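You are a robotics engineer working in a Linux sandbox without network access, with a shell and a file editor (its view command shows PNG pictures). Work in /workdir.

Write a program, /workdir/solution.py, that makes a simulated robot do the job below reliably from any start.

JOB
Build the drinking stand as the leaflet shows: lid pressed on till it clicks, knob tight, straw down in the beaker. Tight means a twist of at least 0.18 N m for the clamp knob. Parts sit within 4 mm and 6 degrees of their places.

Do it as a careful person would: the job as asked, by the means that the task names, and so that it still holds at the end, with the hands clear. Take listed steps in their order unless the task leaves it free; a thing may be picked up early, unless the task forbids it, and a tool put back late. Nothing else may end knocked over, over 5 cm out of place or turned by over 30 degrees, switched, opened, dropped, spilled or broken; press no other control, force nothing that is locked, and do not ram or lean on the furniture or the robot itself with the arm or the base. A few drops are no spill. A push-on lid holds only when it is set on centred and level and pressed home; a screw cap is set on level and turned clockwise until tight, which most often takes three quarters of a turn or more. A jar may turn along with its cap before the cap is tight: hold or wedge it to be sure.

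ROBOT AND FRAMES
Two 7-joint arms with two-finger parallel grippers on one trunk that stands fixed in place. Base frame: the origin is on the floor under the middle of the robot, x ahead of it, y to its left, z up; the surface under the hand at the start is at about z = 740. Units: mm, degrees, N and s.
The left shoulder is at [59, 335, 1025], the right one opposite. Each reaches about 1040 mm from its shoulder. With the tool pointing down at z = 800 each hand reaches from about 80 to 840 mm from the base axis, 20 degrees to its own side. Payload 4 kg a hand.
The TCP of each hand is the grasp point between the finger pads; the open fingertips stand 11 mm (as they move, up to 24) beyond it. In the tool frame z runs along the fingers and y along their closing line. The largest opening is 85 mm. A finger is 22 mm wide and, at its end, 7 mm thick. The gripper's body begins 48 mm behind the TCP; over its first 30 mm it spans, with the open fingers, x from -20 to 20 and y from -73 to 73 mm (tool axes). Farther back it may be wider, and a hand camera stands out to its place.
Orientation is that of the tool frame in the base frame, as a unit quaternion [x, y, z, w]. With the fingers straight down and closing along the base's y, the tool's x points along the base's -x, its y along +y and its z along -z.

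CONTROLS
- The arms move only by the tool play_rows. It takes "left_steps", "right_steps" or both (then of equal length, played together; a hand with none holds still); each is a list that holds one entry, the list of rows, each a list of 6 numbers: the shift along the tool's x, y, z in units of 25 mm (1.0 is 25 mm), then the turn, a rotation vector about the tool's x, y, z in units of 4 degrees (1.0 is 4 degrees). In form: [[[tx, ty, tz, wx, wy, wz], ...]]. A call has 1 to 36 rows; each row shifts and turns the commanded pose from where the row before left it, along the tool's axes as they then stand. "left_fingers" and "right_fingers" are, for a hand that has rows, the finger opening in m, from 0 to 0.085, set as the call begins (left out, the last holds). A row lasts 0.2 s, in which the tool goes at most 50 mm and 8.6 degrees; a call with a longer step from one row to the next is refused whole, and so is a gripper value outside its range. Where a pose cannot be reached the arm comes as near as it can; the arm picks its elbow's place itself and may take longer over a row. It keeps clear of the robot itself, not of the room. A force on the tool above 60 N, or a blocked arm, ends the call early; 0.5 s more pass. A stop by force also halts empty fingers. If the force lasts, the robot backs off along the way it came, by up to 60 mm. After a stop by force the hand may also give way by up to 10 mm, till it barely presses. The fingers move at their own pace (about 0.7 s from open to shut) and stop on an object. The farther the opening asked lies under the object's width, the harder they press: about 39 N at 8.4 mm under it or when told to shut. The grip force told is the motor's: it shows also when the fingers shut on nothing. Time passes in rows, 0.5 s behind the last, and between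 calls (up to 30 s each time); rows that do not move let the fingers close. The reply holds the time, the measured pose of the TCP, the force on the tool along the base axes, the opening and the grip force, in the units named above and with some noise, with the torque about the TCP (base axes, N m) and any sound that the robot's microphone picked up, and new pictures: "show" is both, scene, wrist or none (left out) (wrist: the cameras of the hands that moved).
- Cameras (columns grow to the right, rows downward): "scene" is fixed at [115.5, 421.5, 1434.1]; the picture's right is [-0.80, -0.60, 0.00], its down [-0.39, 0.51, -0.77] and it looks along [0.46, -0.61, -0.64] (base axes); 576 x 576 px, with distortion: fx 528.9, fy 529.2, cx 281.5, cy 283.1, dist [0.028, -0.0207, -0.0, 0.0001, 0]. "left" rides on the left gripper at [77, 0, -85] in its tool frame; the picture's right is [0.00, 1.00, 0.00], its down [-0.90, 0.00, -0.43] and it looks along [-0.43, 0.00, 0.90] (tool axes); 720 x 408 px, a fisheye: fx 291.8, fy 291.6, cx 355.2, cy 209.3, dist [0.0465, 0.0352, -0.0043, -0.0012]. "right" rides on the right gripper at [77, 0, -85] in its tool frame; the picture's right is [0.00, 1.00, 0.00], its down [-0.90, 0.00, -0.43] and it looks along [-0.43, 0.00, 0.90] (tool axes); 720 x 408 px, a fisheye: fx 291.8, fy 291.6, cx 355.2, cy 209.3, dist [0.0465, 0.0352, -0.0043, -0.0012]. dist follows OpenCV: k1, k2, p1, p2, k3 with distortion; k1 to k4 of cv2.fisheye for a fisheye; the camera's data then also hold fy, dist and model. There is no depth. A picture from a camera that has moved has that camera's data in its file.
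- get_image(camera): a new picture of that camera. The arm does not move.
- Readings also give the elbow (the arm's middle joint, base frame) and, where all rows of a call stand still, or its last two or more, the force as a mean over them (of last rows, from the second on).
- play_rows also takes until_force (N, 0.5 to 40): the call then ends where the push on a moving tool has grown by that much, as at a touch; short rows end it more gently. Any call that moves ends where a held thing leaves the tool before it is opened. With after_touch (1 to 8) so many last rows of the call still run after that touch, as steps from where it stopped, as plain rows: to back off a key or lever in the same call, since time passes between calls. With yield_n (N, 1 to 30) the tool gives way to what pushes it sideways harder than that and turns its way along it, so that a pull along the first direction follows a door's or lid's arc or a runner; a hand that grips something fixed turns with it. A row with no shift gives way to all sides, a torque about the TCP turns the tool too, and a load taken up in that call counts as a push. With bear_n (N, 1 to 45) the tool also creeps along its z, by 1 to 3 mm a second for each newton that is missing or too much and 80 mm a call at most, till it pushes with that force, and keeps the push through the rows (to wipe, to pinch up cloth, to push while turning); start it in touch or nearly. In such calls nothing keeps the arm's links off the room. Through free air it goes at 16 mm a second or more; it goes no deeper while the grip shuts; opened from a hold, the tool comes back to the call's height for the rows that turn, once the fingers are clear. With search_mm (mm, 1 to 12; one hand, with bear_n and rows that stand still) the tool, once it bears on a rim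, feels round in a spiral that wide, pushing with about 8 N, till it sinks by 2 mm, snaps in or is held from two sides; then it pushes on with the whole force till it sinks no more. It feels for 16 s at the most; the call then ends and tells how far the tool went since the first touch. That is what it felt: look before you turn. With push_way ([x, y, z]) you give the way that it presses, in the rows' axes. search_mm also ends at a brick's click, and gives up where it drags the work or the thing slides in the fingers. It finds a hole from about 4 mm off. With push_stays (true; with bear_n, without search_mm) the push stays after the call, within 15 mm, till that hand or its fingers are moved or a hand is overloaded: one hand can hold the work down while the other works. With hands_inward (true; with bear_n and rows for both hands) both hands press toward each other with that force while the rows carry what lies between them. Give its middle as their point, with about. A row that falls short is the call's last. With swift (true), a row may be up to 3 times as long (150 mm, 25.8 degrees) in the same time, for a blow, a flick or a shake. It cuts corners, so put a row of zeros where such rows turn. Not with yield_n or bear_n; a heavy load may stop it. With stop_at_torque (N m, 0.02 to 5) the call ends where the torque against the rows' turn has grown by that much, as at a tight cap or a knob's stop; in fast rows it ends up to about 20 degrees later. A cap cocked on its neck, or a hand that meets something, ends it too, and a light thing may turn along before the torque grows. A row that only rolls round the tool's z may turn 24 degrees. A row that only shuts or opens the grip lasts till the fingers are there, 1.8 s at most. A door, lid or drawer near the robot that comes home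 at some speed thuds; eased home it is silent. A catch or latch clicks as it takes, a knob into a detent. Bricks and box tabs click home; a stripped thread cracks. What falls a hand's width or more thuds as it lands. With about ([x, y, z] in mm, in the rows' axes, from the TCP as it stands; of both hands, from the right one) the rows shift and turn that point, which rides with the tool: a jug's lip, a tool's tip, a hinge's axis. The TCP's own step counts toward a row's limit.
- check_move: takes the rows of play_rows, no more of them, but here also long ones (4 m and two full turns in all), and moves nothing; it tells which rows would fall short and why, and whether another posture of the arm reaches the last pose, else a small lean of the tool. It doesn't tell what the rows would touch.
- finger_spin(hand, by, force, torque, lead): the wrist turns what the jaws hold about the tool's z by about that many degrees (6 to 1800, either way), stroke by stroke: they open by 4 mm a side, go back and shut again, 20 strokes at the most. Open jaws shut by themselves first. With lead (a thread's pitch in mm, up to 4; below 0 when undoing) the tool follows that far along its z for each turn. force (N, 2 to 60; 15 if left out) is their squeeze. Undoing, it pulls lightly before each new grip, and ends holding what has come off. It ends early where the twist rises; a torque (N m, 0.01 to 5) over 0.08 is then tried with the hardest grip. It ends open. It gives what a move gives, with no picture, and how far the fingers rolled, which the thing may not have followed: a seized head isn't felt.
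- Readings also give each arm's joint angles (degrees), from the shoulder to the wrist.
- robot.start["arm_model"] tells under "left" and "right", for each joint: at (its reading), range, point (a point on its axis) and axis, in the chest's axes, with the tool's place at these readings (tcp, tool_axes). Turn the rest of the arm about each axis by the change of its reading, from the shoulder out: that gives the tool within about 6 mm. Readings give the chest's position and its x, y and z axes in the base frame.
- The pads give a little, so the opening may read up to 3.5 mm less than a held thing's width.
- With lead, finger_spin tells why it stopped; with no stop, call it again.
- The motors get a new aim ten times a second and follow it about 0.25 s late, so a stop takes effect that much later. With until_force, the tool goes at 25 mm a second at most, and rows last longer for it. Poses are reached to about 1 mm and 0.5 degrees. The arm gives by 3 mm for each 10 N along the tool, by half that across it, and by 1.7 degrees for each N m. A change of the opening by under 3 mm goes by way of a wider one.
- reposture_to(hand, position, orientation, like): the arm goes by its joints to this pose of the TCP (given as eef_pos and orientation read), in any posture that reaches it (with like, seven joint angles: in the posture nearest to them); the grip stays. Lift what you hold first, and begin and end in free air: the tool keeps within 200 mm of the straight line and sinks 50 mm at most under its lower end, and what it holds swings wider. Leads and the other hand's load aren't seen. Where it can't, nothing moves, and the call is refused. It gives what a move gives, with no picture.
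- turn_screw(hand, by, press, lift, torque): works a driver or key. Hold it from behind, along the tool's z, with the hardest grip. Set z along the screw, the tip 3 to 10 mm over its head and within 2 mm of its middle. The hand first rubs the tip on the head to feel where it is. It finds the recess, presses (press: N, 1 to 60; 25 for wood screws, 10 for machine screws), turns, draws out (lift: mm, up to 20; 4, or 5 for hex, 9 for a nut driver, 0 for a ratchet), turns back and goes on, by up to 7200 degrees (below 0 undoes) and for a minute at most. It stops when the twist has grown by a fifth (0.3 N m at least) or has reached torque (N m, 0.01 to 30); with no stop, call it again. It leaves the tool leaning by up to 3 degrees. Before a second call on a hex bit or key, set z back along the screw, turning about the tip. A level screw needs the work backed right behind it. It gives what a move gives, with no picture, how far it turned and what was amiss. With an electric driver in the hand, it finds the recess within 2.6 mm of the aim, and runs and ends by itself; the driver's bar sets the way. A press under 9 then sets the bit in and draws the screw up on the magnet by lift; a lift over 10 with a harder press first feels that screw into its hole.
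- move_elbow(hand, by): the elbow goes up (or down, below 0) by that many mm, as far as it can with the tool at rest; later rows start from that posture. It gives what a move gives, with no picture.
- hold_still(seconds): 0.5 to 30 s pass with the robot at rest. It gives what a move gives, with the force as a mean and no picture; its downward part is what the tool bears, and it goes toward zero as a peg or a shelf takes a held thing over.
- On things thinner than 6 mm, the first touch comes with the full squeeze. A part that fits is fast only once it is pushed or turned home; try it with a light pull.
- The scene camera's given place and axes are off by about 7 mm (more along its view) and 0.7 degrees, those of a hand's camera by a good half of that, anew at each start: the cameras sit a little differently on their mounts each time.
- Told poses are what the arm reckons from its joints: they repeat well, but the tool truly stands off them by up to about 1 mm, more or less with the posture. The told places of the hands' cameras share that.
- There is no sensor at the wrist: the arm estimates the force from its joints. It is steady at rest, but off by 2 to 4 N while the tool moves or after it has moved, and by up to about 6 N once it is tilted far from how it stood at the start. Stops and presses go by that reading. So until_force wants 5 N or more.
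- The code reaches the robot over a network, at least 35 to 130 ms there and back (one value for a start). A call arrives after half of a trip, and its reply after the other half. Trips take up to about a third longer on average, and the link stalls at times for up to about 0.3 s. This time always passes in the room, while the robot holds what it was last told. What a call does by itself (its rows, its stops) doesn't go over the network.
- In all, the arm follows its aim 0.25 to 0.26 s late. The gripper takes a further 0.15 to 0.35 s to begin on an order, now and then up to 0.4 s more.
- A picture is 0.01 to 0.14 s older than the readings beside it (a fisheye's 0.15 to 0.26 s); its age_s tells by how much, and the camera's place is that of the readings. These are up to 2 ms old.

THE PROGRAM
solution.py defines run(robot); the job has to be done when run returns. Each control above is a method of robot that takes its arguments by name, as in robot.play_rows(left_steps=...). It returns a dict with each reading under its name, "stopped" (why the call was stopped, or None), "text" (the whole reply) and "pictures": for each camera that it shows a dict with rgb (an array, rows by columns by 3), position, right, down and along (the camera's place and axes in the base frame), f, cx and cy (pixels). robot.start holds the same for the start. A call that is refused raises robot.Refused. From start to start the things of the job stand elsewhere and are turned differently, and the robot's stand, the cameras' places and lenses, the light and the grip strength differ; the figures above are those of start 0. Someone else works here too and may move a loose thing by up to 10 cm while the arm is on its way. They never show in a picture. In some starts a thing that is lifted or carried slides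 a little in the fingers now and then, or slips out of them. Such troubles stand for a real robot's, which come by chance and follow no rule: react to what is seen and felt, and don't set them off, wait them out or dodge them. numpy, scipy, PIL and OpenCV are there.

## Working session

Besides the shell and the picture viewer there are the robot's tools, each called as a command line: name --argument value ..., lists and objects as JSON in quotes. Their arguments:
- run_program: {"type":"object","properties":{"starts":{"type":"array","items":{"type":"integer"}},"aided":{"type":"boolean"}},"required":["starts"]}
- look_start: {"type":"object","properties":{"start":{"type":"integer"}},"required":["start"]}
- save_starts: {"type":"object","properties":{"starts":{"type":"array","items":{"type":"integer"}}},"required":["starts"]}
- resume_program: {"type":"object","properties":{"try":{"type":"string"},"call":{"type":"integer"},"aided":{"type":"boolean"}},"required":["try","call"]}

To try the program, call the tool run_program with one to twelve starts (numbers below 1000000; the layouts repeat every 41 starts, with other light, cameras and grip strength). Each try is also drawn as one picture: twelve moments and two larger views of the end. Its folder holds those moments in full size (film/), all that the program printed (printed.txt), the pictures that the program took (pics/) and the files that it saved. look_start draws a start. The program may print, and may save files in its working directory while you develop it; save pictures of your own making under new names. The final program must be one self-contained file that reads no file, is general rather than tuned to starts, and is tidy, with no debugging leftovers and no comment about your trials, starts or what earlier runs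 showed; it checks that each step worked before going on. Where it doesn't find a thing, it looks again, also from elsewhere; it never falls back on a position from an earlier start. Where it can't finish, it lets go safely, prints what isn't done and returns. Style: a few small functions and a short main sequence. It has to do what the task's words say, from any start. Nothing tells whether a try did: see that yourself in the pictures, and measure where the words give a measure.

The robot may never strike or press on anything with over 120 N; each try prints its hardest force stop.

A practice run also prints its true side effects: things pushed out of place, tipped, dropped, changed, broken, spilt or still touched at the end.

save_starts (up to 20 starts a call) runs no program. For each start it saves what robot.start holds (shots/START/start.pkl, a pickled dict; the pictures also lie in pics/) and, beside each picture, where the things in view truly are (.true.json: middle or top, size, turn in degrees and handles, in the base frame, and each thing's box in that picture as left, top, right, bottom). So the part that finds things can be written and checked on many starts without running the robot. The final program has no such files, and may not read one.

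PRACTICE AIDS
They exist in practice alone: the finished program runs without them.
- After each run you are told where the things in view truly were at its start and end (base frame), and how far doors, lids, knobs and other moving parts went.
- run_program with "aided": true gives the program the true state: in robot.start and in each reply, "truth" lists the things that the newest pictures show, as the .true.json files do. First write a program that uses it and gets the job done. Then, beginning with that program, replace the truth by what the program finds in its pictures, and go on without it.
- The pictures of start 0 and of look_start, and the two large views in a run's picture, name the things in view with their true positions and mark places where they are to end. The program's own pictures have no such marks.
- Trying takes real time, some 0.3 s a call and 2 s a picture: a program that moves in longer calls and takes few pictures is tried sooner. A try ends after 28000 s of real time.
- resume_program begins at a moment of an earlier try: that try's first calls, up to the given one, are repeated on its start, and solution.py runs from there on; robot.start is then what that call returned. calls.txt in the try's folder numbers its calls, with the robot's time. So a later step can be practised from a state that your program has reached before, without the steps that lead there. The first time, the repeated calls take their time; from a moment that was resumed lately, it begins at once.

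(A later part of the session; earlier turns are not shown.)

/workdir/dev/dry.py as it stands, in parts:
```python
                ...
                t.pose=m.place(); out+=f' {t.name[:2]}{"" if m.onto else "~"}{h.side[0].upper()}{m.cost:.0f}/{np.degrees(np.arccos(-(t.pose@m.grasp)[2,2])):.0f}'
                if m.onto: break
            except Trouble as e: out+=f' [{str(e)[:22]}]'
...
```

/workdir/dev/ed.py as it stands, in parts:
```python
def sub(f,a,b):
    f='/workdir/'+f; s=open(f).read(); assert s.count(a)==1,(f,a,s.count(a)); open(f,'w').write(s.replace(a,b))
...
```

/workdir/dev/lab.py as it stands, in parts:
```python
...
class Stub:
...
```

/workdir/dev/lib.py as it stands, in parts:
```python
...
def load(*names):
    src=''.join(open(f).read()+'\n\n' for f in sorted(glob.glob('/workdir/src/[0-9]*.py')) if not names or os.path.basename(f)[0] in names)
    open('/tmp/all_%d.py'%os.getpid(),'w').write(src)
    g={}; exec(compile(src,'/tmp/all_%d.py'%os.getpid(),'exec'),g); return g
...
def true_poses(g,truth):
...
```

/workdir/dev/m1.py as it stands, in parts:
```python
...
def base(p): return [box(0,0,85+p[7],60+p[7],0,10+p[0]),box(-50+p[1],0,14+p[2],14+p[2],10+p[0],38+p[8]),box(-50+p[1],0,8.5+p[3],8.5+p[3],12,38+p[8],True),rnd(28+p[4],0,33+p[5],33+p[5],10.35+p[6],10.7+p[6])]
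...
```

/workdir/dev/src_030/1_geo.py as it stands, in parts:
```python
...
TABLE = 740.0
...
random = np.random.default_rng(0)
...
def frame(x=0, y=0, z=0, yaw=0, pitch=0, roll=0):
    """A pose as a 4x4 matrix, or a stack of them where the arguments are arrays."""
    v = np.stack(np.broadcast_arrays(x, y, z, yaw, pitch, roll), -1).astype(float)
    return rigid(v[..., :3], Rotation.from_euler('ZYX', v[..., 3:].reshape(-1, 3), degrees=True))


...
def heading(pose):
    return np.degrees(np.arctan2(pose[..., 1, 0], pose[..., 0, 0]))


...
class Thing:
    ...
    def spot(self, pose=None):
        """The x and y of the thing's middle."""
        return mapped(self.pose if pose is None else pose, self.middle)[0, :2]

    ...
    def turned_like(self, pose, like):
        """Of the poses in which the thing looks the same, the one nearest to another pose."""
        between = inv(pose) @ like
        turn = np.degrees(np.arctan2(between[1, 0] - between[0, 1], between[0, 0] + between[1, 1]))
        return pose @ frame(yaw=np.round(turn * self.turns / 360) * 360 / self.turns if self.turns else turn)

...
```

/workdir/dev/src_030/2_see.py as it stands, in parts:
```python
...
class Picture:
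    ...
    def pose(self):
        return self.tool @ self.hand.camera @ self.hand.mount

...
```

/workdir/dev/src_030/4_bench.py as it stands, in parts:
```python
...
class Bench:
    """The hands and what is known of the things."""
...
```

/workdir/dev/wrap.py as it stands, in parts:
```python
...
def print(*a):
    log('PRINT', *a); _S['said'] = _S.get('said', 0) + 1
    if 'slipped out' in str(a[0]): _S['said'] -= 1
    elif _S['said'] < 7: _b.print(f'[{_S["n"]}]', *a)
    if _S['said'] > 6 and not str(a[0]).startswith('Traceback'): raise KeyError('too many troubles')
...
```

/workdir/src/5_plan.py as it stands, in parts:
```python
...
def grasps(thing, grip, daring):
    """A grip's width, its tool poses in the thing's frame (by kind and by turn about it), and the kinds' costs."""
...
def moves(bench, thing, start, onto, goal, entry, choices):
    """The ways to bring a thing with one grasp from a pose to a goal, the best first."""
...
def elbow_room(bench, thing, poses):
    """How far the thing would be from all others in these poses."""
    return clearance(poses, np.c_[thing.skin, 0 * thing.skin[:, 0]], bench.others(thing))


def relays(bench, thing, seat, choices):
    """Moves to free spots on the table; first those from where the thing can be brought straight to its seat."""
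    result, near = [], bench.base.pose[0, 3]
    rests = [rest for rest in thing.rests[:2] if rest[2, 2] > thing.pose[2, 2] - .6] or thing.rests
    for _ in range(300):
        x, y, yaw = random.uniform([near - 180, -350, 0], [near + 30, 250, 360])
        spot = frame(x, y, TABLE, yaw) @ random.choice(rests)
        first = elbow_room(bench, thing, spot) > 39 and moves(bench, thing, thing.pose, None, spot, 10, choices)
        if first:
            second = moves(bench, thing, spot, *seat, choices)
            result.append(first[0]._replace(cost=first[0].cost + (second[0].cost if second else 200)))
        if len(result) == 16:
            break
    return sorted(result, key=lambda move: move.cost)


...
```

```bash
cd /workdir; cat src/4_bench.py; cat dev/wrap.py; cat dev/lab.py; cat build.sh
```

```text
# ---------------------------------------------------------------- knowing where things are

FOUND = .85
FLAT, TIPPED = [6, 6, .01, .01, .01, 6], [6, 6, 3, 5, 5, 6]
HOLES = {'post': frame(-30, 0, 5), 'straw': frame(35, 0, 4)}
HIGH_VIEWS = [(480, 360, 1070, 15), (470, 130, 1070, 95), (620, 280, 1060, 185)]


class Bench:
    """The hands and what is known of the things."""

    def __init__(self, robot):
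        self.hands, self.things = [Hand(robot, 'left'), Hand(robot, 'right')], catalogue()
        self.base, self.block = self.things['base'], self.things['block']
        self.parts = [thing for thing in self.things.values() if thing.onto]
        self.blue_tip = Thing('blue tip', self.things['straw'].solids[1:])

    def others(self, *skip):
        return [thing for thing in self.things.values() if thing.pose is not None and thing not in skip]

    def park(self, busy=None):
        for hand in self.hands:
            if hand is not busy:
                hand.go_home(self.others())

    def travel(self, hand, goal, opening=None):
        self.park(hand)
        hand.travel(goal, self.others(hand.held), opening)

    def note(self, thing, pose):
        """Notes a thing's new pose, and with it those of the things on it."""
        if thing.pose is not None:
            pose = thing.turned_like(pose, thing.pose)
        for rider in self.others():
            if rider.carrier is thing:
                rider.pose = pose @ inv(thing.pose) @ rider.pose
        thing.pose = pose

    def resting(self, thing, pose, pictures):
        """The fit of a thing that rests on the table, about where the pose says."""
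        sigma = FLAT if thing.level(pose) or len(pictures) < 2 else TIPPED
        return refine(thing, pose, pictures, self.others(thing), sigma)

    def best(self, thing, poses, pictures):
        """The best fit from rough poses; a square thing is tried at a few turns, a lying one end for end as well."""
        turns = frame(yaw=[0, 30, 60] if thing.turns == 4 else [0])
        fit = max((self.resting(thing, start, pictures) for pose in poses for start in pose @ turns), key=thing.merit)
        starts, middle = [fit.pose], frame(*mapped(fit.pose, thing.middle)[0])
        if thing.fell is not None and abs(fit.pose[2, 2]) < .3:
            starts += list(middle @ frame(yaw=180) @ inv(middle) @ fit.pose @ frame(z=np.arange(-15, 16, 5)))
        return max(fit, *(self.resting(thing, start, pictures) for start in starts), key=thing.merit)

    def near(self, thing, pictures, centre, span, rests):
        """The best fit of the thing in one of its rests, within a span of shifts and turns about a centre."""
        others = [other for other in self.others(thing) if other.carrier is not thing]
        count = int(np.clip(150 * span[0], 2000, 24000))
        poses = [pose for rest in rests for pose in search(thing, pictures, others, centre, rest, span, count)]
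        return self.best(thing, poses, pictures)

    def anywhere(self, thing, pictures, rests):
        """The best fit all over the table and, for a thing that fell, on and against other things as well."""
        if thing.name == 'leaflet':
            return self.near(thing, pictures, frame(850, 0, TABLE), [200, 400, 0, 0, 0, 30], rests)
        span = [*(AREA[1] - AREA[0]) / 2, 0, 0, 0, 180]
        fits = [self.near(thing, pictures, frame(*AREA.mean(0), TABLE), span, rests)]
        if thing.fell is not None:
            fits += [self.near(thing, pictures, frame(*thing.fell, TABLE + 6), [160, 160, 8, 18, 18, 180], rests),
                     self.best(thing, search_space(thing, pictures, self.others(thing), thing.fell), pictures)]
        return max(fits, key=thing.merit)

    def standing(self, thing, pose, pictures):
        """The fit of a thing that stands in or on another, about where the pose says."""
        others = self.others(thing)
        if thing.name == 'straw':
            leaning = search(self.blue_tip, pictures, [], pose, np.eye(4), [0, 0, 0, 4, 4, 0], 1500)[0]
            starts = [leaning @ frame(pitch=a, roll=b) for a, b in product((-.6, 0, .6), repeat=2)]
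            foot, sigma = frame(*pose[:3, 3]), [.1, .1, .01, 1, 1, 1]
            fits = [refine(thing, start, pictures, others, sigma, foot) for start in starts]
            return max(fits, key=lambda fit: fit.score)
        droop = 2 if thing.turns == 1 else .01
        fit = refine(thing, pose, pictures, others, [.4, .4, .01, .01, droop, 1], pose)
        return fit._replace(pose=frame(*fit.pose[:2, 3], pose[2, 3], heading(fit.pose)))

    def find(self, thing, pictures):
        """Looks for a thing on the stand, in the block, where it last was and all over the table."""
        seat = self.things['beaker'] if thing.name == 'lid' else self.base
        homes = [(seat, self.base.pose @ thing.seat)] if thing.onto and self.may_follow(thing) else []
        if thing.name in HOLES:
            homes += [(self.block, self.block.pose @ frame(yaw=turn) @ HOLES[thing.name]) for turn in (0, 180)]
        options = [(carrier, self.standing(thing, pose, pictures)) for carrier, pose in homes]
        if thing.pose is not None and thing.carrier is None:
            options.append((None, self.resting(thing, thing.pose, pictures)))
        if thing.fell is not None or not any(fit.score > FOUND + .2 * (carrier is None) for carrier, fit in options):
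            options.append((None, self.anywhere(thing, pictures, thing.rests)))
        carrier, fit = max(options, key=lambda option: thing.merit(option[1]) + .2 * (option[0] is not None))
        thing.doubted = thing.merit(fit) < FOUND + .1 * (carrier is None)
        if not thing.doubted:
            thing.carrier = carrier
            self.note(thing, fit.pose)

    def may_follow(self, thing):
        """Whether all the parts before this one are on the stand."""
        return all(part.carrier is self.base for part in self.parts[:self.parts.index(thing)])

    def tour(self, hand, variety):
        """Pictures from high over the hand's side of the table."""
        pictures = []
        for x, y, z, yaw in HIGH_VIEWS + variety * random.uniform([-40, -60, -10, -5], [60, 120, 0, 25], (3, 4)):
            pose = tool_poses([x, y * hand.sign, z, yaw * hand.sign, 0, 0])
            if hand.reach(pose) > 0:
                self.travel(hand, pose, 85)
                pictures.append(hand.look())
        return pictures

    def low_views(self, hand, thing):
        """Pictures of a thing from near by, from three sides."""
        pictures, balls = [], hand_balls(85)
        shifts = sorted(product((0, -50, -100), (0, -60, 60), range(0, 250, 30)), key=lambda s: np.abs(s) @ [3, 3, 1])
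        for yaw in (190, 105, 20):
            poses = frame(*(np.r_[thing.spot(), TABLE + 90] + shifts).T, yaw * hand.sign) @ DOWN
            poses = poses[(clearance(poses, balls, self.others()) > 35) & (hand.reach(poses) > 0)]
            if len(poses):
                self.travel(hand, poses[0], 85)
                pictures.append(hand.look())
        return pictures

    def first_survey(self, attempt):
        """Finds the things and, with their help, how the cameras sit."""
        tours = {hand: self.tour(hand, attempt > 0) for hand in self.hands}
        marks = [self.things[name] for name in ('block', 'base', 'ring', 'beaker', 'lid', 'guide')]
        for mark in marks:
            mark.pose = self.anywhere(mark, sum(tours.values(), []), mark.rests[:1]).pose
        for hand in self.hands:
            calibrate(hand, tours[hand], marks, marks)
        self.find_all(sum(tours.values(), []))
        self.survey(*self.things.values())
        for hand in self.hands[::-1]:
            known = [mark for mark in marks if not mark.doubted]
            nearest = min(marks[1:], key=lambda mark: norm(mark.pose[:2, 3] - [450, 200 * hand.sign]))
            calibrate(hand, tours[hand] + self.low_views(hand, nearest), known, self.others())
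        return True

    def find_all(self, pictures):
        for thing in self.things.values():
            if thing.carrier is not self.base:
                self.find(thing, pictures)

    def survey(self, *needed):
        """Looks over the table from new places until the needed things are found, and closely at any that fell."""
        for _ in range(2):
            if any(thing.doubted for thing in needed):
                pictures = [picture for hand in self.hands for picture in self.tour(hand, True)]
                self.find_all(pictures)
                for thing in self.others():
                    if thing.fell is not None:
                        thing.fell = thing.spot()
                        self.find(thing, pictures + self.low_views(self.hands[int(thing.fell[1] < 0)], thing))
                self.park()
        return not any(thing.doubted for thing in needed)

    def track(self, thing, picture, wanted):
        """Measures a loose thing anew unless too little of it shows, looking around where it is not at its place."""
        fit = self.resting(thing, thing.pose, [picture])
        if fit.seen < 100 and not (wanted and thing.grips) or fit.score > FOUND and not wanted:
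            return
        centre = frame(*thing.spot(), TABLE)
        for span, margin in (([15, 15, 0, 0, 0, 15], .06), ([130, 130, 0, 0, 0, 180], .3)):
            if fit.score < FOUND + .4 - margin:
                other = self.near(thing, [picture], centre, span, [inv(centre) @ thing.pose])
                if other.score > max(fit.score, FOUND) + margin and other.support > fit.support:
                    fit = other
        sure = fit.score > FOUND or wanted and fit.support > .55
        if sure:
            self.note(thing, fit.pose)
        thing.doubted = not sure and (wanted or thing.doubted)

    def inspect(self, hand, picture):
        """Measures how the held thing sits in the fingers: as it was gripped, or slid, which is mostly downward."""
        thing, pose, gripped = hand.held, hand.pose @ hand.hold, hand.pose @ hand.first_hold
        pads = hand.pose @ frame(z=fingertips(hand.opening) - 8)

        def worth(fit):
            slide = gap(pads, fit.pose @ inv(gripped) @ pads)
            return fit.score - norm(slide * [1, 1, 1 if slide[2] > 0 else .2, .5, .5, .5]) / 60
        kept = [refine(thing, start, [picture], [], [1, 2, .02, .3, .03, 1.5], frame(*pads[:3, 3], heading(pads)))
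                for start in (gripped, pose)]
        starts = [pose, *frame(z=-np.arange(0, thing.radius * .6, 4)) @ gripped,
                  *search(thing, [picture], [], pads, inv(pads) @ pose, [12, 0, 16, 0, 22, 0], 4000)]
        slid = [refine(thing, start, [picture], [], [3, .5, 3, .3, 4, .5], pads) for start in starts]
        thing.pose = max([fit._replace(score=fit.score + .07) for fit in kept] + slid, key=worth).pose
        hand.hold = inv(hand.pose) @ thing.pose

    def observe(self, hand, *wanted):
        """Takes a picture and brings up to date the held thing, the wanted ones and any that were moved."""
        picture = hand.look()
        if hand.held:
            self.inspect(hand, picture)
        for thing in self.others(hand.held, self.things['leaflet']):
            if thing.carrier is None:
                self.track(thing, picture, thing in wanted)
            elif thing in wanted:
                fit = self.standing(thing, thing.pose, [picture])
                if fit.support > .35:
                    self.note(thing, fit.pose)
                thing.doubted = fit.support <= .35 and thing.carrier is self.block
        return picture


# ======================= development logging
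import pickle, traceback, time as _time, builtins as _b
np.set_printoptions(suppress=True, linewidth=250, precision=1)
_DROPS, _FUSE = 'DROPLIST'.split(), (3, 20)
_LOG = open('log.txt', 'w'); _S = dict(n=0, truth={}, pics=[], robot=None)
def log(*a): _b.print(f'[{_S["n"]}]', *a, file=_LOG, flush=True)
def print(*a):
    log('PRINT', *a); _S['said'] = _S.get('said', 0) + 1
    if 'slipped out' in str(a[0]): _S['said'] -= 1
    elif _S['said'] < 7: _b.print(f'[{_S["n"]}]', *a)
    if _S['said'] > 6 and not str(a[0]).startswith('Traceback'): raise KeyError('too many troubles')
_NAMES = {'stand base':'base','parts block':'block','square post':'post','steel straw':'straw','beaker ring':'ring','spacer tube':'spacer','straw guide':'guide','clamp knob':'knob','slim beaker':'beaker','beaker lid':'lid'}
def _err(thing, pose):
    t = _S['truth'].get(thing.name)
    if t is None or pose is None: return ''
    e = mapped(pose, thing.middle)[0] - t['centre']; m = 360 / (thing.turns or 1)
    return f' ERR {e}' + (f' yaw {(heading(pose) - t["yaw"] + m / 2) % m - m / 2:.1f}' if thing.turns else '') + (f' tilt{t["tilt"]}' if t['tilt'] else '')
_call = Hand.call
def call(self, control, **k):
    _S['n'] += 1; r = _call(self, control, **k)
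    if control == 'get_image': _S['truth'] = {_NAMES.get(t['name']): t for t in r.get('truth') or []}
    if control == 'hold_still': _S['joints'] = r[self.side + '_joint angles']; log('  at', self.side, self.place_of(self.pose).round(), 'J', np.round(_S['joints']), 'tw', round(float(self.twist(self.pose))))
    extra = [l for l in r['text'].split('\n') if not l.startswith(('left_', 'right_', 'chest', 'clock', 'left joints', 'right joints'))]
    if control == 'check_move':
        if 'short' in r['text']: log('check', r['text'][:200])
    elif control != 'get_image' and (r.get('stopped') or extra or control not in ('play_rows', 'hold_still')):
        log(control, self.side, np.array(r[self.side + '_eef_pos']), 'op', r[self.side + '_opening'], 'F', r[self.side + '_wrist_force'], (r.get('stopped') or '')[:90], str([e for e in extra if not e.startswith('stopped in')])[:200])
    return r
Hand.call = call
_play = Hand.play
_rng = np.random.default_rng()
def play(self, poses, opening=None, **k):
    if self.held and self.held.name in _DROPS and opening is None:
        left = _S.setdefault('fuse', {}).setdefault(self.held.name, _rng.uniform(*_FUSE))
        if left < len(poses) or k:
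            _DROPS.remove(self.held.name); del _S['fuse'][self.held.name]; i = 0 if k else int(left); name = self.held.name
            if i: _play(self, poses[:i])
            log('FORCED DROP', name, self.pose[:3, 3]); _S.setdefault('sum', []).append('!' + name)
            _play(self, poses[i:i + 2] if not k else [self.pose], self.opening + 12)
            try: _play(self, [self.pose] * 4, 0)
            finally:
                t = [t for t in self.robot.get_image(camera='scene').get('truth') or [] if _NAMES.get(t['name']) == name]
                log('LANDED', name, t and (t[0]['centre'], t[0]['tilt'])); _S['sum'].append(str(t and (round(t[0]['centre'][2]), t[0]['tilt'])))
        else: _S['fuse'][self.held.name] -= len(poses)
    before = self.pose; r = _play(self, poses, opening, **k)
    _S.setdefault('res', []).append((_S['n'], self.side, before, poses[-1], self.pose, r, k.get('until_force'), self.held and self.held.name))
    return r
Hand.play = play
_look = Hand.look
def look(self):
    p = _look(self); b = _S['bench']
    _S['pics'].append(dict(n=_S['n'], side=self.side, shot={k: v for k, v in p.shot.items() if k != 'rgb'}, pose=self.pose, opening=self.opening, mount=self.mount, camera=self.camera, colour=self.table_colour,
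        held=self.held and self.held.name, hold=self.hold, truth=_S['truth'], things={t.name: (t.pose, t.carrier and t.carrier.name) for t in b.things.values()}))
    return p
Hand.look = look
def _wrap(owner, name, after):
    f = owner[name] if isinstance(owner, dict) else getattr(owner, name)
    def g(*a, **k):
        r = f(*a, **k); after(r, *a, **k); return r
    owner.__setitem__(name, g) if isinstance(owner, dict) else setattr(owner, name, g)
_refine = refine
def refine(thing, *a, **k):
    f = _refine(thing, *a, **k); _S.setdefault('fits', {}).setdefault(thing.name, []).append(f); return f
def _fits(thing):
    F = _S.get('fits', {}).pop(thing.name, []); return ' '.join(f'{f.score:.2f}/{f.support:.2f}' for f in F[:5]) + (f' n{F[0].seen}' if F else '')
_wrap(Bench, '__init__', lambda r, b, robot: _S.update(bench=b))
_wrap(globals(), 'calibrate', lambda r, h, p, *a: (_S.pop('fits', 0), log('mount', h.side, len(p), np.array2string(gap(np.eye(4), h.mount), precision=2))))
_wrap(Bench, 'find', lambda r, b, t, p: log('find', t.name, 'DOUBT' * int(t.doubted), t.carrier and t.carrier.name, None if t.pose is None else t.pose[:3, 3], None if t.pose is None else t.pose[:3, 2], _fits(t)))
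def _observed(r, b, hand, *needed):
    _S['pics'][-1]['after'] = {t.name: t.pose for t in b.things.values()}
    for t in [hand.held, *needed]:
        if t: log('  see', t.name, 'held' * (t is hand.held), _fits(t), _err(t, t.pose), f'slid {t.apart(t.pose, hand.pose @ _S["pics"][-1]["hold"]):.1f}' if t is hand.held else '')
    for t in b.others(hand.held, *needed):
        old = _S['pics'][-1]['things'][t.name][0]
        if old is not None and t.carrier is None and t.apart(old, t.pose) > 6: log('  MOVED', t.name, round(t.apart(old, t.pose)), _fits(t), _err(t, t.pose))
    _S.pop('fits', 0)
_wrap(Bench, 'observe', _observed)
_wrap(globals(), 'plan', lambda m, b, t, d: log('PLAN', t.name, m.hand.side, 'cost', round(m.cost), 'onto', m.onto and m.onto.name, 'take', m.hand.place_of(t.pose @ m.grasp), 'put', m.hand.place_of((m.goal if m.onto is None else m.onto.pose @ m.goal) @ m.grasp)))
_wrap(globals(), 'lower', lambda h, hand, goal, *e: (log('lower', hand.held.name, f'{h:.1f}'), _S.setdefault('sum', []).append(f'{hand.held.name[:2]}{h:.1f}')))
_wrap(globals(), 'seated', lambda ok, b, t, p: log('seated', t.name, ok, _fits(t), _err(t, t.pose), 'rel', gap(t.seat, t.turned_like(inv(b.base.pose) @ t.pose, t.seat))))
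_run = run
def run(robot):
    t0 = _time.process_time()
    try: _run(robot)
    except KeyError as e: _b.print(repr(e))
    except Exception: _b.print(traceback.format_exc()[-900:])
    finally:
        _b.print(' '.join(_S.get('sum', []))[:400], f'| cpu {_time.process_time() - t0:.0f}')
        pickle.dump(_S['pics'], open('pics.pkl', 'wb')); pickle.dump(_S.get('res'), open('res.pkl', 'wb'))
import sys; sys.path.insert(0,'/workdir/dev')
from lib import *
g=load(); globals().update(g)
class Stub:
    start=pickle.load(open('/workdir/shots/3/start.pkl','rb'))
    class Refused(Exception): pass
    def check_move(s,**k): return {'text':''}
def bench_at(run,n):
    R=pickle.load(open(f'/workdir/runs/{run}/pics.pkl','rb')); r=[r for r in R if r['n']<=n][-1]; b=Bench(Stub())
    for name,t in b.things.items():
        t.pose=(r.get('after') or {}).get(name,r['things'][name][0]); c=r['things'][name][1]; t.carrier=c and b.things[c]; t.doubted=False
    for h in b.hands: h.pose=h.park
    return b,r
#!/bin/bash
cd /workdir; python3 - "$1" <<'P'
import glob,sys
s='\n\n'.join(open(f).read() for f in sorted(glob.glob('src/[0-9]*.py')))
if sys.argv[1]!='final': s+=open('dev/wrap.py').read().replace('DROPLIST',sys.argv[1])
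compile(s,'solution.py','exec'); open('solution.py','w').write(s); print(s.count('\n'),'lines')
P
```

```bash
cd /workdir; cat src/2_see.py; ls runs | tail -30
```

```text
# ---------------------------------------------------------------- seeing

class Picture:
    """One picture of a hand camera, with a map for each colour and a mask of what the hand leaves in view."""

    def __init__(self, shot, hand):
        self.shot, self.hand, self.tool, self.opening = shot, hand, hand.pose, hand.opening
        rgb = shot['rgb'].astype(np.float32) + 4
        self.tones = cv2.GaussianBlur(16 * np.sqrt(rgb), (0, 0), .6)
        self.free = self.unmasked()
        logs = np.log(cv2.GaussianBlur(rgb, (0, 0), .8))
        if hand.table_colour is None:
            table = random.uniform([330, -550, TABLE], [700, 400, TABLE], (3000, 3))
            u, v, free = self.pixels(mapped(inv(self.pose), table))
            hand.table_colour = np.median(logs[v[free], u[free]], 0)
        shades = (logs - hand.table_colour) @ np.float32([[1, .5, 1 / 3], [-1, .5, 1 / 3], [0, -1, 1 / 3]])
        shades = np.ascontiguousarray(np.moveaxis(shades, -1, 0))
        self.maps = np.array([np.min([np.clip(.5 + np.minimum(s - low, high - s) / soft, 0, 1) for s, (low, high), soft
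                                      in zip(shades, ranges, (.05, .06, .15))], 0) for ranges in COLOURS.values()])
        self.maps[-2] = self.maps[-2:].max(0)

    @property
    def pose(self):
        return self.tool @ self.hand.camera @ self.hand.mount

    def project(self, points):
        """Pixel places of points in the camera's frame."""
        lens, across = self.shot, np.hypot(points[..., 0], points[..., 1]) + 1e-9
        angle = np.minimum(np.arctan2(across, points[..., 2]), 1.5)
        scale = angle * np.polyval([*lens['dist'][::-1], 1], angle * angle) / across
        return points[..., :2] * scale[..., None] * [lens['f'], lens['fy']] + [lens['cx'], lens['cy']]

    def pixels(self, points):
        """Columns and rows of points in the camera's frame, and whether they are in view."""
        last = np.array(self.free.shape[::-1]) - 1
        u, v = np.moveaxis(np.clip(self.project(points) + .5, 0, last).astype(int), -1, 0)
        return u, v, self.free[v, u]

    def unmasked(self):
        mask = np.zeros(self.tones.shape[:2], np.uint8)
        cv2.circle(mask, (mask.shape[1] // 2, mask.shape[0] // 2), mask.shape[1] // 2 - 12, 1, -1)
        mask[:3] = mask[-25:] = 0
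        balls = hand_balls(self.opening, 16)
        balls = balls[balls[:, 2] > -76]
        centres = mapped(inv(self.pose) @ self.tool, balls[:, :3])
        for place, size in zip(self.project(centres), (balls[:, 3] + 1) / norm(centres, axis=1) * self.shot['f']):
            cv2.circle(mask, place.astype(int).tolist(), int(size) + 1, 0, -1)
        return mask > 0

    def nearest_edges(self, places, normals, window):
        """How far along its normal the best edge lies from each place, and how sharp that edge is."""
        steps = np.arange(-window - 1, window + 1.01, .25)
        grid = places[:, None] + steps[:, None] * normals[:, None]
        profile = sum(cv2.remap(self.tones, (grid + side * normals[:, None, ::-1] * [1, -1]).astype(np.float32),
                                None, cv2.INTER_LINEAR) for side in (-1, 0, 1))
        slope = norm(profile[:, 6:] - profile[:, :-6], axis=-1) / 4.5
        before, here, after, steps = slope[:, :-2], slope[:, 1:-1], slope[:, 2:], steps[4:-4]
        worth = ((here >= after) & (here > before)) * np.minimum(here, 15) * np.exp(-(steps / window) ** 2)
        best = np.arange(len(places)), worth.argmax(1)
        shift = (before - after)[best] / np.minimum((before - 2 * here + after)[best], -1e-6) / 8
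        return steps[best[1]] + np.clip(shift, -.2, .2), here[best] * (worth[best] > 0)


def hidden(points, eye, thing, first):
    """Which points have the thing between them and the eye, from a first distance on; all in the thing's frame."""
    length = norm(eye - points, axis=1)
    sights = (eye - points) / length[:, None]
    nearest = ((thing.middle - points) * sights).sum(1)
    half = np.sqrt(np.maximum(thing.radius ** 2 - ((thing.middle - points) ** 2).sum(1) + nearest ** 2, 0))
    start, end = np.maximum(nearest - half, first), np.minimum(nearest + half, length)
    result = start < end
    steps = start[result, None] + (end - start)[result, None] * np.linspace(0, 1, 60) ** 1.3
    result[result] = (distance(thing.solids, points[result, None] + sights[result, None] * steps[..., None]) < 0).any(1)
    return result


def covered(points, picture, others):
    """Which points in the base frame other things hide from the camera."""
    result = np.zeros(len(points), bool)
    for other in others:
        result |= hidden(mapped(inv(other.pose), points), (inv(other.pose) @ picture.pose)[:3, 3], other, 1.5)
    return result


def showing(colours, points, pictures, others=()):
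    """For each point: in how many pictures it has its colour, and in how many it is in view."""
    agree, seen = 0, 0
    for picture in pictures:
        u, v, free = picture.pixels(mapped(inv(picture.pose), points))
        if others:
            free = free & ~covered(points, picture, others)
        agree, seen = agree + picture.maps[colours, v, u] * free, seen + free
    return agree, seen


def evidence(thing, poses, pictures, count, others=()):
    """For each pose: how much the thing's colours show on it rather than around it."""
    points = np.vstack([thing.skin[:count], thing.halo[:count]])
    agree, seen = showing(thing.colours(points), mapped(poses, points), pictures, others)
    on, around = [(agree / (seen + .5))[..., part].mean(-1) / ((seen / (seen + .5))[..., part].mean(-1) + .06)
                  for part in (slice(count), slice(count, None))]
    return on - .7 * around


def overlap(thing, poses, others):
    """For each pose: the share of the thing that would lie inside other things."""
    inside = np.zeros((*poses.shape[:-2], 30), bool)
    for other in others:
        inside |= distance(other.bulk, mapped(inv(other.pose) @ poses, thing.skin[:30])) < 0
    return inside.mean(-1)


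def search(thing, pictures, others, anchor, local, span, count, shifts=None):
    """The few different poses with the best colour evidence, within a span of shifts and turns about an anchor."""
    def place(steps):
        return anchor @ nudged(np.eye(4), steps) @ local

    def worth(steps):
        return evidence(thing, place(steps), pictures, 70) - overlap(thing, place(steps), others)
    steps = random.uniform(-1, 1, (count, 6)) * span
    if shifts is not None:
        steps[:, :3] = random.choice(shifts, count)
    steps = steps[np.argsort(-evidence(thing, place(steps), pictures, 10))[:count // 15]]
    steps = steps[np.argsort(-worth(steps))[:64]]
    stride = np.minimum(np.repeat([1, 80 / thing.radius], 3) * max(1, thing.radius / 60), np.divide(span, 15))
    for scale in (9, 7, 5, 3, 2, 1.5):
        tries = steps[:, None] + random.normal(size=(len(steps), 12, 6)) * stride * scale * (np.arange(12) > 0)[:, None]
        tries = np.clip(tries, np.multiply(span, -1.2), np.multiply(span, 1.2))
        score = worth(tries)
        best = np.argsort(-score.max(1))[:len(steps) * 3 // 4]
        steps = tries[best, score.argmax(1)[best]]
    poses = place(steps)
    marks = mapped(poses, thing.middle + np.diag([thing.turns == 1, 0, 1]) * thing.radius).reshape(len(poses), -1)
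    return [pose for i, pose in enumerate(poses) if (norm(marks[:i] - marks[i], axis=1) > thing.radius / 4).all()][:3]


def search_space(thing, pictures, others, centre):
    """Poses of a thing that may lie in any way near a centre, with one of its grips on a spot of its colour."""
    span, grip = [200, 200, 110, 180, 180, 180], np.array([[thing.grips[-1][0], 0, thing.grips[-1][1]]])
    anchor = frame(*centre, TABLE + span[2])
    shifts = random.uniform(-1, 1, (400000, 3)) * span[:3]
    agree, seen = showing(thing.colours(grip), mapped(anchor, shifts), pictures)
    shifts = shifts[np.argsort(-agree / (seen + 1))[:8000]]
    for other in others:
        shifts = shifts[distance(other.bulk, mapped(inv(other.pose) @ anchor, shifts)) > 5]
    return [thing.righted(pose) for most in (30, 200, 1500)
            for pose in search(thing, pictures, others, anchor, frame(*-grip[0]), span, 24000, shifts[:most])]


def outline(thing, pose, picture, others):
    """The thing's edge points that neither it, the hand nor other things hide."""
    eye = (inv(pose) @ picture.pose)[:3, 3]
    edges = thing.edges(eye)
    edges = edges[picture.pixels(mapped(inv(picture.pose) @ pose, edges[:, :3]))[2]]
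    edges = edges[~hidden(edges[:, :3], eye, thing, .8)]
    return edges[~covered(mapped(pose, edges[:, :3]), picture, others)]


def misfits(edges, pose, pivot, picture, window):
    """Edge offsets in pixels, their weights, and how they change with a nudge of the thing and of the camera."""
    view = inv(picture.pose) @ pose
    points = mapped(view, edges[:, :3])
    places = picture.project(points)
    rates = np.stack([picture.project(points + axis / 100) - places for axis in np.eye(3)], -1) * 100
    tangents = np.einsum('nij,nj->ni', rates, edges[:, 3:] @ view[:3, :3].T)
    normals = tangents[:, ::-1] * [1, -1] / (norm(tangents, axis=1)[:, None] + 1e-9)
    offsets, sharpness = picture.nearest_edges(places, normals, window)
    pull, axes = np.einsum('ni,nij->nj', normals, rates), inv(picture.pose) @ pivot
    moments = np.radians(np.cross(points - axes[:3, 3], pull))
    slopes = np.c_[pull @ axes[:3, :3], moments @ axes[:3, :3], -pull, -np.radians(np.cross(points, pull))]
    return offsets, np.clip((sharpness - 2.5) / 10, 0, 1), slopes


def align(sights, pose, anchor, sigma):
    """Moves edges onto those in the pictures; sigma tells how far they may shift and turn about the anchor frame.

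    Returns the pose, the share of edge points that then fit, and how the result drifts with a nudge of the camera.
    """
    local, step, prior = inv(anchor) @ pose, np.zeros(6), np.diag(np.power(sigma, -2.0))
    for window in (6, 4, 3, 2, 2):
        pivot = anchor @ frame(*step[:3])
        offsets, weights, slopes = map(np.concatenate, zip(*[
            misfits(edges, pose, pivot, picture, window) for picture, edges in sights]))
        change = np.zeros(6)
        for _ in range(6):
            left = offsets - slopes[:, :6] @ change
            trusted = slopes[:, :6] * (weights / (1 + (4 * left / window) ** 2))[:, None]
            normal = trusted.T @ slopes[:, :6] + prior
            change = np.linalg.solve(normal, trusted.T @ offsets - prior @ step)
        step += change
        pose = anchor @ nudged(np.eye(4), step) @ local
    support = (np.minimum(3 * weights, 1) * np.exp(-left ** 2)).sum() / (len(left) + 10)
    return pose, support, -np.linalg.solve(normal, trusted.T @ slopes[:, 6:])


Fit = namedtuple('Fit', 'pose score support seen views drift')


def refine(thing, pose, pictures, others, sigma, anchor=None):
    """Fits a thing to the pictures by its edges, and scores the fit by its edges and colours."""
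    anchor = frame(*mapped(pose, thing.middle)[0]) if anchor is None else anchor
    sights = [(picture, outline(thing, pose, picture, others)) for picture in pictures]
    sights = [(picture, edges) for picture, edges in sights if len(edges) > 10]
    if not sights:
        return Fit(pose, 0, 0, 0, 0, None)
    pose, support, drift = align(sights, pose, anchor, sigma)
    score = support + evidence(thing, pose, pictures, 200, others)
    views = sum(showing(0, mapped(pose, thing.skin), [picture])[1].mean() > .6 for picture, _ in sights)
    return Fit(pose, score, support, sum(len(edges) for _, edges in sights), views, drift)


def finger_error(picture):
    """How far the open fingertips show off their place, and beside it how that drifts with a nudge of the camera."""
    edges = np.vstack([edge for y in (-42.5, 42.5) for edge in (
        line((7, y, 11.1), (-7, y, 11.1)), line((-10.6, y, 4), (-10.6, y, -16)),
        line((11, 1.04 * y, 7.7), (11, 1.13 * y, 7.7)), line((11, 1.12 * y, 7.7), (11, 1.05 * y, 7.7)))])
    starts = [picture.tool @ frame(*shift) for shift in product((-3, 0, 3), repeat=3)]
    fits = [align([(picture, edges)], start, start, [5, 5, 5, .01, .01, .2]) for start in starts]
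    pose, _, drift = max(fits, key=lambda fit: fit[1])
    return np.c_[(inv(picture.tool) @ pose)[:3, 3], drift[:3]]


def mark_errors(thing, pictures, others):
    """How far apart a thing shows in each two pictures, and beside it how that drifts with a nudge of the camera."""
    anchor, rest = frame(*thing.spot(), TABLE), [other for other in others if other is not thing]
    fits = [refine(thing, search(thing, [picture], [], anchor, thing.rests[0], [25, 25, 0, 0, 0, 180], 2000)[0],
                   [picture], rest, [10, 10, .01, .01, .01, 10]) for picture in pictures]
    places = [np.c_[thing.spot(fit.pose), fit.drift[:2]] for fit in fits if fit.score > 1 and fit.seen > 70]
    return [(a - b) / np.sqrt(len(places)) for a, b in combinations(places, 2)]


def adjust_mount(hand, errors):
    """Nudges the camera so that the errors become small, and returns what is left of them."""
    prior, step = np.diag(np.array([3, 3, 5, .5, .5, .5]) ** -2.0), np.zeros(6)
    for scale in (30, 10, 5, 3, 2, 1.5, 1.5):
        trusted = errors[:, 1:].T / (1 + (errors @ np.r_[1, step] / scale) ** 2)
        pull = trusted @ errors[:, 0] + prior @ gap(np.eye(4), hand.mount)
        step = -np.linalg.solve(trusted @ errors[:, 1:] + prior, pull)
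    hand.mount = hand.mount @ nudged(np.eye(4), step)
    return np.c_[errors @ np.r_[1, step], errors[:, 1:]]


def calibrate(hand, pictures, things, others):
    """Sets the camera on its mount so that each thing shows at one spot in all pictures and the fingers at theirs."""
    errors = [error for thing in things for error in mark_errors(thing, pictures, others)]
    if len(errors) < 3:
        raise Trouble(f'the {hand.side} camera sees too little')
    errors = adjust_mount(hand, np.vstack(errors))
    adjust_mount(hand, np.vstack([errors, 5 * np.median([finger_error(picture) for picture in pictures], 0)]))
026_start60
026_start82
026_start83
027_start55
027_start84
027_start85
027_start86
027_start87
027_start88
027_start89
027_start90
027_start91
027_start92
028_start55
029_start93
029_start94
029_start95
029_start96
029_start97
029_start98
030_start20
030_start21
030_start22
030_start23
030_start24
030_start25
030_start26
030_start27
030_start28
030_start29
```

```bash
cd /workdir; cat > /tmp/r.py <<'E'
import sys; sys.path.insert(0,'/workdir/dev')
from lab import *
def layout(s):
    T={}
    for f in sorted(glob.glob(f'/workdir/shots/{s}/pics/*.true.json')): T.update(true_poses(g,json.load(open(f))['things']))
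    return T
s=sys.argv[1]; T=layout(s); b=Bench(Stub()); c=(T['base']@frame(50))[:2,3]
if 'leaflet' not in T: T['leaflet']=frame(c[0]+255,c[1]+60,740,-92)@frame(0,-29,133,90,-63)
for n,t in b.things.items(): t.pose=T.get(n); t.doubted=False; print(n, None if t.pose is None else (t.spot().round(), heading(t.pose).round()))
for h in b.hands: h.pose=h.park
b.things['post'].pose=b.base.pose@b.things['post'].seat
t=b.things['ring']; onto=b.things['post']; seat=onto, inv(onto.seat)@t.seat, t.entry
choices=[grasps(t,gr,0) for gr in t.grips]
t0=time.time()
for i in range(150):
    x,y,yaw=np.random.uniform([380,-350,0],[700,250,360]); spot=frame(x,y,TABLE,yaw)@t.rests[0]
    if elbow_room(b,t,spot)<=39: continue
    f=moves(b,t,t.pose,None,spot,10,choices); s2=moves(b,t,spot,*seat,choices)
    print(round(x),round(y),round(yaw), f and (f[0].hand.side,round(f[0].cost)), s2 and (s2[0].hand.side,round(s2[0].cost)))
print(time.time()-t0)
E
python3 /tmp/r.py 21 | sort -k3 -n | head -120
```

```text
knob (array([522., -31.]), np.float64(116.0))
9.189980268478394
422 -105 1 ('left', 19) ('right', 31)
470 64 9 ('left', 19) ('right', 46)
base (array([660.,  10.]), np.float64(-90.0))
470 -150 39 ('left', 18) ('right', 30)
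389 93 43 ('left', 18) ('right', 46)
518 132 48 ('left', 18) []
406 152 54 ('left', 18) ('right', 58)
433 175 58 ('left', 18) []
416 217 59 ('left', 18) []
leaflet (array([882.,  71.]), np.float64(-2.0))
398 23 76 ('left', 18) ('right', 30)
416 -271 81 ('left', 31) ('right', 30)
401 18 122 ('left', 17) ('right', 31)
416 174 125 ('left', 17) ('right', 37)
451 -292 145 [] ('right', 40)
beaker (array([798., 152.]), np.float64(180.0))
468 148 160 ('left', 18) ('right', 31)
448 156 162 ('left', 18) ('right', 31)
446 -309 168 [] ('right', 56)
402 88 170 ('left', 18) ('right', 31)
462 117 177 ('left', 18) ('right', 32)
389 -237 179 ('left', 18) []
400 162 180 ('left', 18) ('right', 31)
498 155 184 ('left', 18) ('right', 32)
spacer (array([639., 187.]), np.float64(-58.0))
464 112 194 ('left', 18) ('right', 32)
387 -239 206 ('left', 19) []
505 -194 210 ('left', 25) ('right', 40)
401 -169 213 ('left', 19) []
464 -252 213 [] []
415 -128 220 ('left', 19) ('right', 51)
542 195 222 ('left', 19) ('right', 34)
567 245 228 ('left', 20) []
488 160 229 ('left', 19) ('right', 36)
450 227 245 ('left', 19) []
509 185 248 ('left', 19) []
468 184 250 ('left', 19) []
429 -141 254 ('left', 21) []
424 -62 255 ('left', 22) []
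481 167 286 ('left', 34) ('right', 32)
ring (array([602., 289.]), np.float64(169.0))
480 -111 318 ('left', 25) ('right', 31)
387 -134 324 ('left', 19) ('right', 32)
469 166 325 ('left', 31) ('right', 32)
448 -159 338 ('left', 19) ('right', 31)
433 -248 339 ('left', 19) ('right', 31)
459 73 342 ('left', 19) ('right', 31)
476 228 351 ('left', 19) []
469 144 353 ('left', 19) ('right', 54)
413 -271 357 ('left', 24) ('right', 31)
lid (array([756., 409.]), np.float64(-39.0))
guide (array([ 605., -268.]), np.float64(15.0))
straw (array([ 744., -281.]), np.float64(-96.0))
block (array([ 749., -243.]), np.float64(-96.0))
post (array([ 752., -213.]), np.float64(-96.0))
```

```bash
cd /workdir; python3 - <<'E'
import sys; sys.path.insert(0,'dev')
from ed import *
sub('src/5_plan.py',"random.uniform([near - 180, -350, 0], [near + 30, 250, 360])","random.uniform([min(near - 180, 370), -350, 0], [near + 30, 250, 360])")
sub('src/5_plan.py',"        if len(result) == 16:\n","        if len(result) == 50 or sum(move.cost < 200 for move in result) == 12:\n")
E
(python3 dev/dry.py 20:660,10 21 22 23:660,-40 26:660,-90 21:660,-90 22:660,-190 > /tmp/d1.txt 2>&1 &) ; python3 dev/dry.py 0 1 2 3 4 5 6 7 8 9 10 11 12 > /tmp/d2.txt 2>&1; cat /tmp/d1.txt /tmp/d2.txt
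```

```text
20:660,10 base [660.  10.] missing []: poR13/40 ri~L217/0 ri~L217/0 ri~L218/0 ri~L220/0 FAIL-ring spL17/30 beL9/10 liL23/10 guR26/20 knR4/20 stR9/40 58s
21 base [660.  10.] missing []: poR12/40 ri~L217/0 ri~L219/0 ri~L219/0 ri~L219/0 FAIL-ring spL7/10 beL10/40 liL23/10 guR26/20 knL1/10 stR9/40 57s
22 base [660.  10.] missing []: poR13/40 ri~L217/0 ri~R218/0 ri~L219/0 ri~L224/0 FAIL-ring spL7/10 beL9/10 liL23/10 guL23/20 knL2/10 stR9/40 54s
23:660,-40 base [660. -40.] missing []: poR7/10 ri~L217/0 ri~R218/0 ri~R221/0 ri~R221/0 FAIL-ring spL10/20 beR9/10 liL27/10 guR30/20 knL2/10 stR9/40 63s
26:660,-90 base [660. -90.] missing []: poR14/40 ri~L217/0 ri~R218/0 ri~L221/0 ri~L221/0 FAIL-ring spL9/20 beL17/50 liL28/20 guR27/20 knR2/10 stR9/40 63s
0 base [ 560. -140.] missing []: poR5/0 riR30/30 spR8/10 beL9/10 liR23/10 [no way to bring the gu] [no way to bring the gu] [no way to bring the gu] [no way to bring the gu] FAIL-guide knR1/0 stR2/10 79s
/workdir/dev/dry.py:30: RuntimeWarning: invalid value encountered in arccos
  t.pose=m.place(); out+=f' {t.name[:2]}{"" if m.onto else "~"}{h.side[0].upper()}{m.cost:.0f}/{np.degrees(np.arccos(-(t.pose@m.grasp)[2,2])):.0f}'
1 base [510. -40.] missing []: poR5/0 riR66/20 spR6/0 beL9/nan liL21/nan guL17/0 knL1/nan stR1/10 13s
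2 base [ 510. -140.] missing []: poR5/10 riL32/30 spR13/0 beL9/10 liR21/nan guL18/0 knR1/10 stR2/10 13s
3 base [ 510. -140.] missing []: poR5/0 riR41/30 spR6/0 beR9/0 liR23/10 guR18/0 knR1/0 stR1/10 11s
4 base [ 610. -190.] missing []: poR5/0 riL46/30 spR11/20 beR9/40 liR21/0 guR16/0 knR2/0 stR2/10 10s
5 base [560. -40.] missing []: poR5/0 ri~R48/0 riR33/30 spR7/10 beL9/10 liL22/nan guR17/0 knR1/10 stR2/10 16s
6 base [560. -90.] missing []: poR5/0 ri~L55/0 riR33/30 spR6/0 beL9/10 liL23/10 guR17/0 knR2/0 stR2/10 17s
7 base [ 660. -190.] missing []: poR5/0 riR69/20 spR7/10 beR9/40 liL32/30 guR18/0 knR1/10 stR2/10 12s
8 base [560. -40.] missing []: poR9/0 riR43/20 spL7/0 beL9/10 liL22/nan guR15/0 knR1/0 stR2/10 13s
9 base [ 660. -190.] missing []: poR5/0 riL32/30 spR26/10 beR9/10 liR23/10 guR16/0 knR2/10 stR2/10 12s
10 base [510. -40.] missing []: poR5/0 riR59/20 spR7/10 beR9/0 liL21/0 guL18/0 knR2/0 stR1/10 14s
11 base [510. -90.] missing []: poR5/0 ri~L49/0 riR33/30 spL7/0 beR9/0 liL21/0 guR18/0 knR1/0 stR1/10 21s
12 base [610.  10.] missing []: poR12/40 ri~L218/0 ri~L219/0 ri~L218/0 ri~L220/0 FAIL-ring spL7/10 beL9/10 liR21/nan guL21/10 knR2/10 stR9/40 67s
```

```bash
cd /workdir; pkill -f dry.py; python3 - <<'E'
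import sys; sys.path.insert(0,'dev')
from ed import *
sub('src/6_act.py',"""    if fit.support > .35:
        thing.pose = thing.turned_like(fit.pose, place)
""","""    thing.pose = thing.turned_like(fit.pose if fit.support > .35 else thing.pose, place)
""")
sub('dev/dry.py',"                if m.onto: break","                if m.onto: t.pose=b.base.pose@t.seat; break")
sub('dev/dry.py',"np.arccos(-(t.pose@m.grasp)[2,2])","np.arccos(min(1,-(t.pose@m.grasp)[2,2]))")
E
(python3 dev/dry.py 20:660,10 21 22 23:660,-40 26:660,-90 21:660,-90 22:660,-190 13 14 15 16 17 18 19 20 > /tmp/d1.txt 2>&1 &) ; python3 dev/dry.py 0 1 2 3 4 5 6 7 8 9 10 11 12 23 24 25 26 27 28 29 > /tmp/d2.txt 2>&1; cat /tmp/d1.txt /tmp/d2.txt
```

```text
20:660,10 base [660.  10.] missing []: poR13/40 ri~L48/0 riR34/30 spL17/30 beL9/10 liL23/10 guR27/20 knR4/20 stR7/30 15s
21 base [660.  10.] missing []: poR12/40 ri~L48/0 riR33/30 spL7/10 beL10/40 liL23/10 guR41/10 knL1/10 stR7/30 14s
22 base [660.  10.] missing []: poR13/40 ri~L48/0 riR34/30 spL7/10 beL9/10 liL23/10 guL23/20 knL2/10 stR7/30 14s
23:660,-40 base [660. -40.] missing []: poR7/10 riR32/30 spL10/20 beR9/10 liL27/10 gu~R52/0 guR26/20 knL2/10 stR4/20 14s
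26:660,-90 base [660. -90.] missing []: poR14/40 ri~L48/0 riR34/30 spL9/20 beL17/50 liL28/20 guR22/10 knR2/10 stR4/20 16s
21:660,-90 base [660. -90.] missing []: poR12/40 [no free way for the ri] [no free way for the ri] [no free way for the ri] [no free way for the ri] FAIL-ring spL9/20 beR10/40 liL28/20 guR25/10 knR1/10 stR4/20 11s
22:660,-190 base [ 660. -190.] missing []: poR11/40 riR31/30 spR9/10 beR9/40 liR32/30 guR17/0 knR1/10 stR7/30 11s
13 base [610. -90.] missing []: poR14/40 ri~L49/0 riR32/30 spR7/10 beR9/10 liR23/10 guR17/0 knR2/10 stR2/10 19s
14 base [ 560. -140.] missing []: poR5/10 riR32/30 spR7/0 beL9/10 liL32/10 guR17/0 knR3/10 stR2/10 13s
15 base [560.  10.] missing []: poR5/0 riR32/30 spL7/0 beL9/10 liL21/0 guR17/0 knR1/10 stR2/10 13s
16 base [ 610. -190.] missing []: poR11/0 riR32/30 spR9/20 beR10/40 liR31/20 guR16/0 knR2/0 stR2/10 11s
17 base [ 460. -140.] missing []: poR4/0 riR31/30 spL6/0 beR9/0 liR21/0 guR23/10 knR2/10 stR2/10 12s
18 base [510.  10.] missing []: poR5/0 riR47/20 spL7/0 beL9/10 liL21/0 guR17/0 knL1/0 stR2/10 12s
19 base [ 560. -140.] missing []: poR6/10 riR47/20 spR7/10 beL9/10 liL23/10 guR17/0 knL2/10 stR2/10 12s
20 base [ 660. -140.] missing []: poR13/40 [no free way for the ri] [no free way for the ri] [no free way for the ri] [no free way for the ri] FAIL-ring spR16/30 beR12/50 liR21/0 guR21/0 knR2/10 stR4/20 13s
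0 base [ 560. -140.] missing []: poR5/0 riR30/30 spR8/10 beL9/10 liR23/10 [no way to bring the gu] [no way to bring the gu] [no way to bring the gu] [no way to bring the gu] FAIL-guide knR1/0 stR2/10 77s
1 base [510. -40.] missing []: poR5/0 riR66/20 spR6/0 beL9/0 liL21/0 guL17/0 knL1/0 stR1/10 13s
2 base [ 510. -140.] missing []: poR5/10 riR32/30 spL7/10 beL9/10 liR21/0 guR20/0 knR1/10 stR2/10 14s
3 base [ 510. -140.] missing []: poR5/0 riR41/30 spR6/0 beR9/0 liR23/10 guR18/0 knR1/0 stR1/10 13s
4 base [ 610. -190.] missing []: poR5/0 [no free way for the ri] riR36/30 spR11/20 beR9/40 liR21/0 guR16/0 knR2/0 stR1/10 12s
5 base [560. -40.] missing []: poR5/0 ri~R49/0 riR34/30 spR7/10 beL9/10 liL22/0 guR17/0 knR1/10 stR2/10 16s
6 base [560. -90.] missing []: poR5/0 ri~L55/0 riR31/30 spR6/0 beL9/10 liL23/10 guR17/0 knR2/0 stR2/10 18s
7 base [ 660. -190.] missing []: poR5/0 riR69/20 spR7/10 beR9/40 liL32/30 guR17/0 knR1/10 stR4/20 11s
8 base [560. -40.] missing []: poR9/0 riR43/20 spL7/0 beL9/10 liL22/0 guR15/0 knR1/0 stR2/10 12s
9 base [ 660. -190.] missing []: poR5/0 riR51/20 spR26/10 beR9/10 liR23/10 guR16/0 knR2/10 stR4/20 12s
10 base [510. -40.] missing []: poR5/0 riR59/20 spR7/10 beR9/0 liL21/0 guL18/0 knR2/0 stR1/10 13s
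11 base [510. -90.] missing []: poR5/0 ri~L50/0 riR31/30 spL7/0 beR9/0 liL21/0 guR18/0 knR1/0 stR1/10 22s
12 base [610.  10.] missing []: poR12/40 ri~L49/0 riR32/30 spL7/10 beL9/10 liR21/0 guL18/0 knR2/10 stR4/20 17s
23 base [610.  10.] missing []: poR6/10 riR32/30 spL7/10 beR9/40 liL23/10 guR27/0 knL2/10 stR4/20 14s
24 base [460. -90.] missing []: poR4/0 riR31/30 spR6/0 beL9/0 liL26/10 guR27/20 knR3/10 stR1/10 14s
25 base [510. -40.] missing []: poR5/0 riL52/20 spL7/0 beR9/10 liR21/0 guR18/0 knL1/10 stR1/10 14s
26 base [610. -40.] missing []: poR14/40 ri~L48/0 riR34/30 spL7/10 beL9/10 liL23/10 guR18/0 knR2/10 stR4/20 20s
27 base [ 510. -140.] missing []: poR5/0 ri~L50/0 riR35/30 spL7/10 beL9/10 liR21/0 guR19/0 knR1/10 stR2/10 20s
28 base [510. -90.] missing []: poR5/0 riR32/30 spL7/0 beL9/0 liL21/0 guR15/0 knR1/0 stR2/10 13s
29 base [510. -40.] missing []: poR5/0 riR30/30 spL7/0 beL9/10 liL21/0 guR17/0 knR3/10 stR2/10 13s
```

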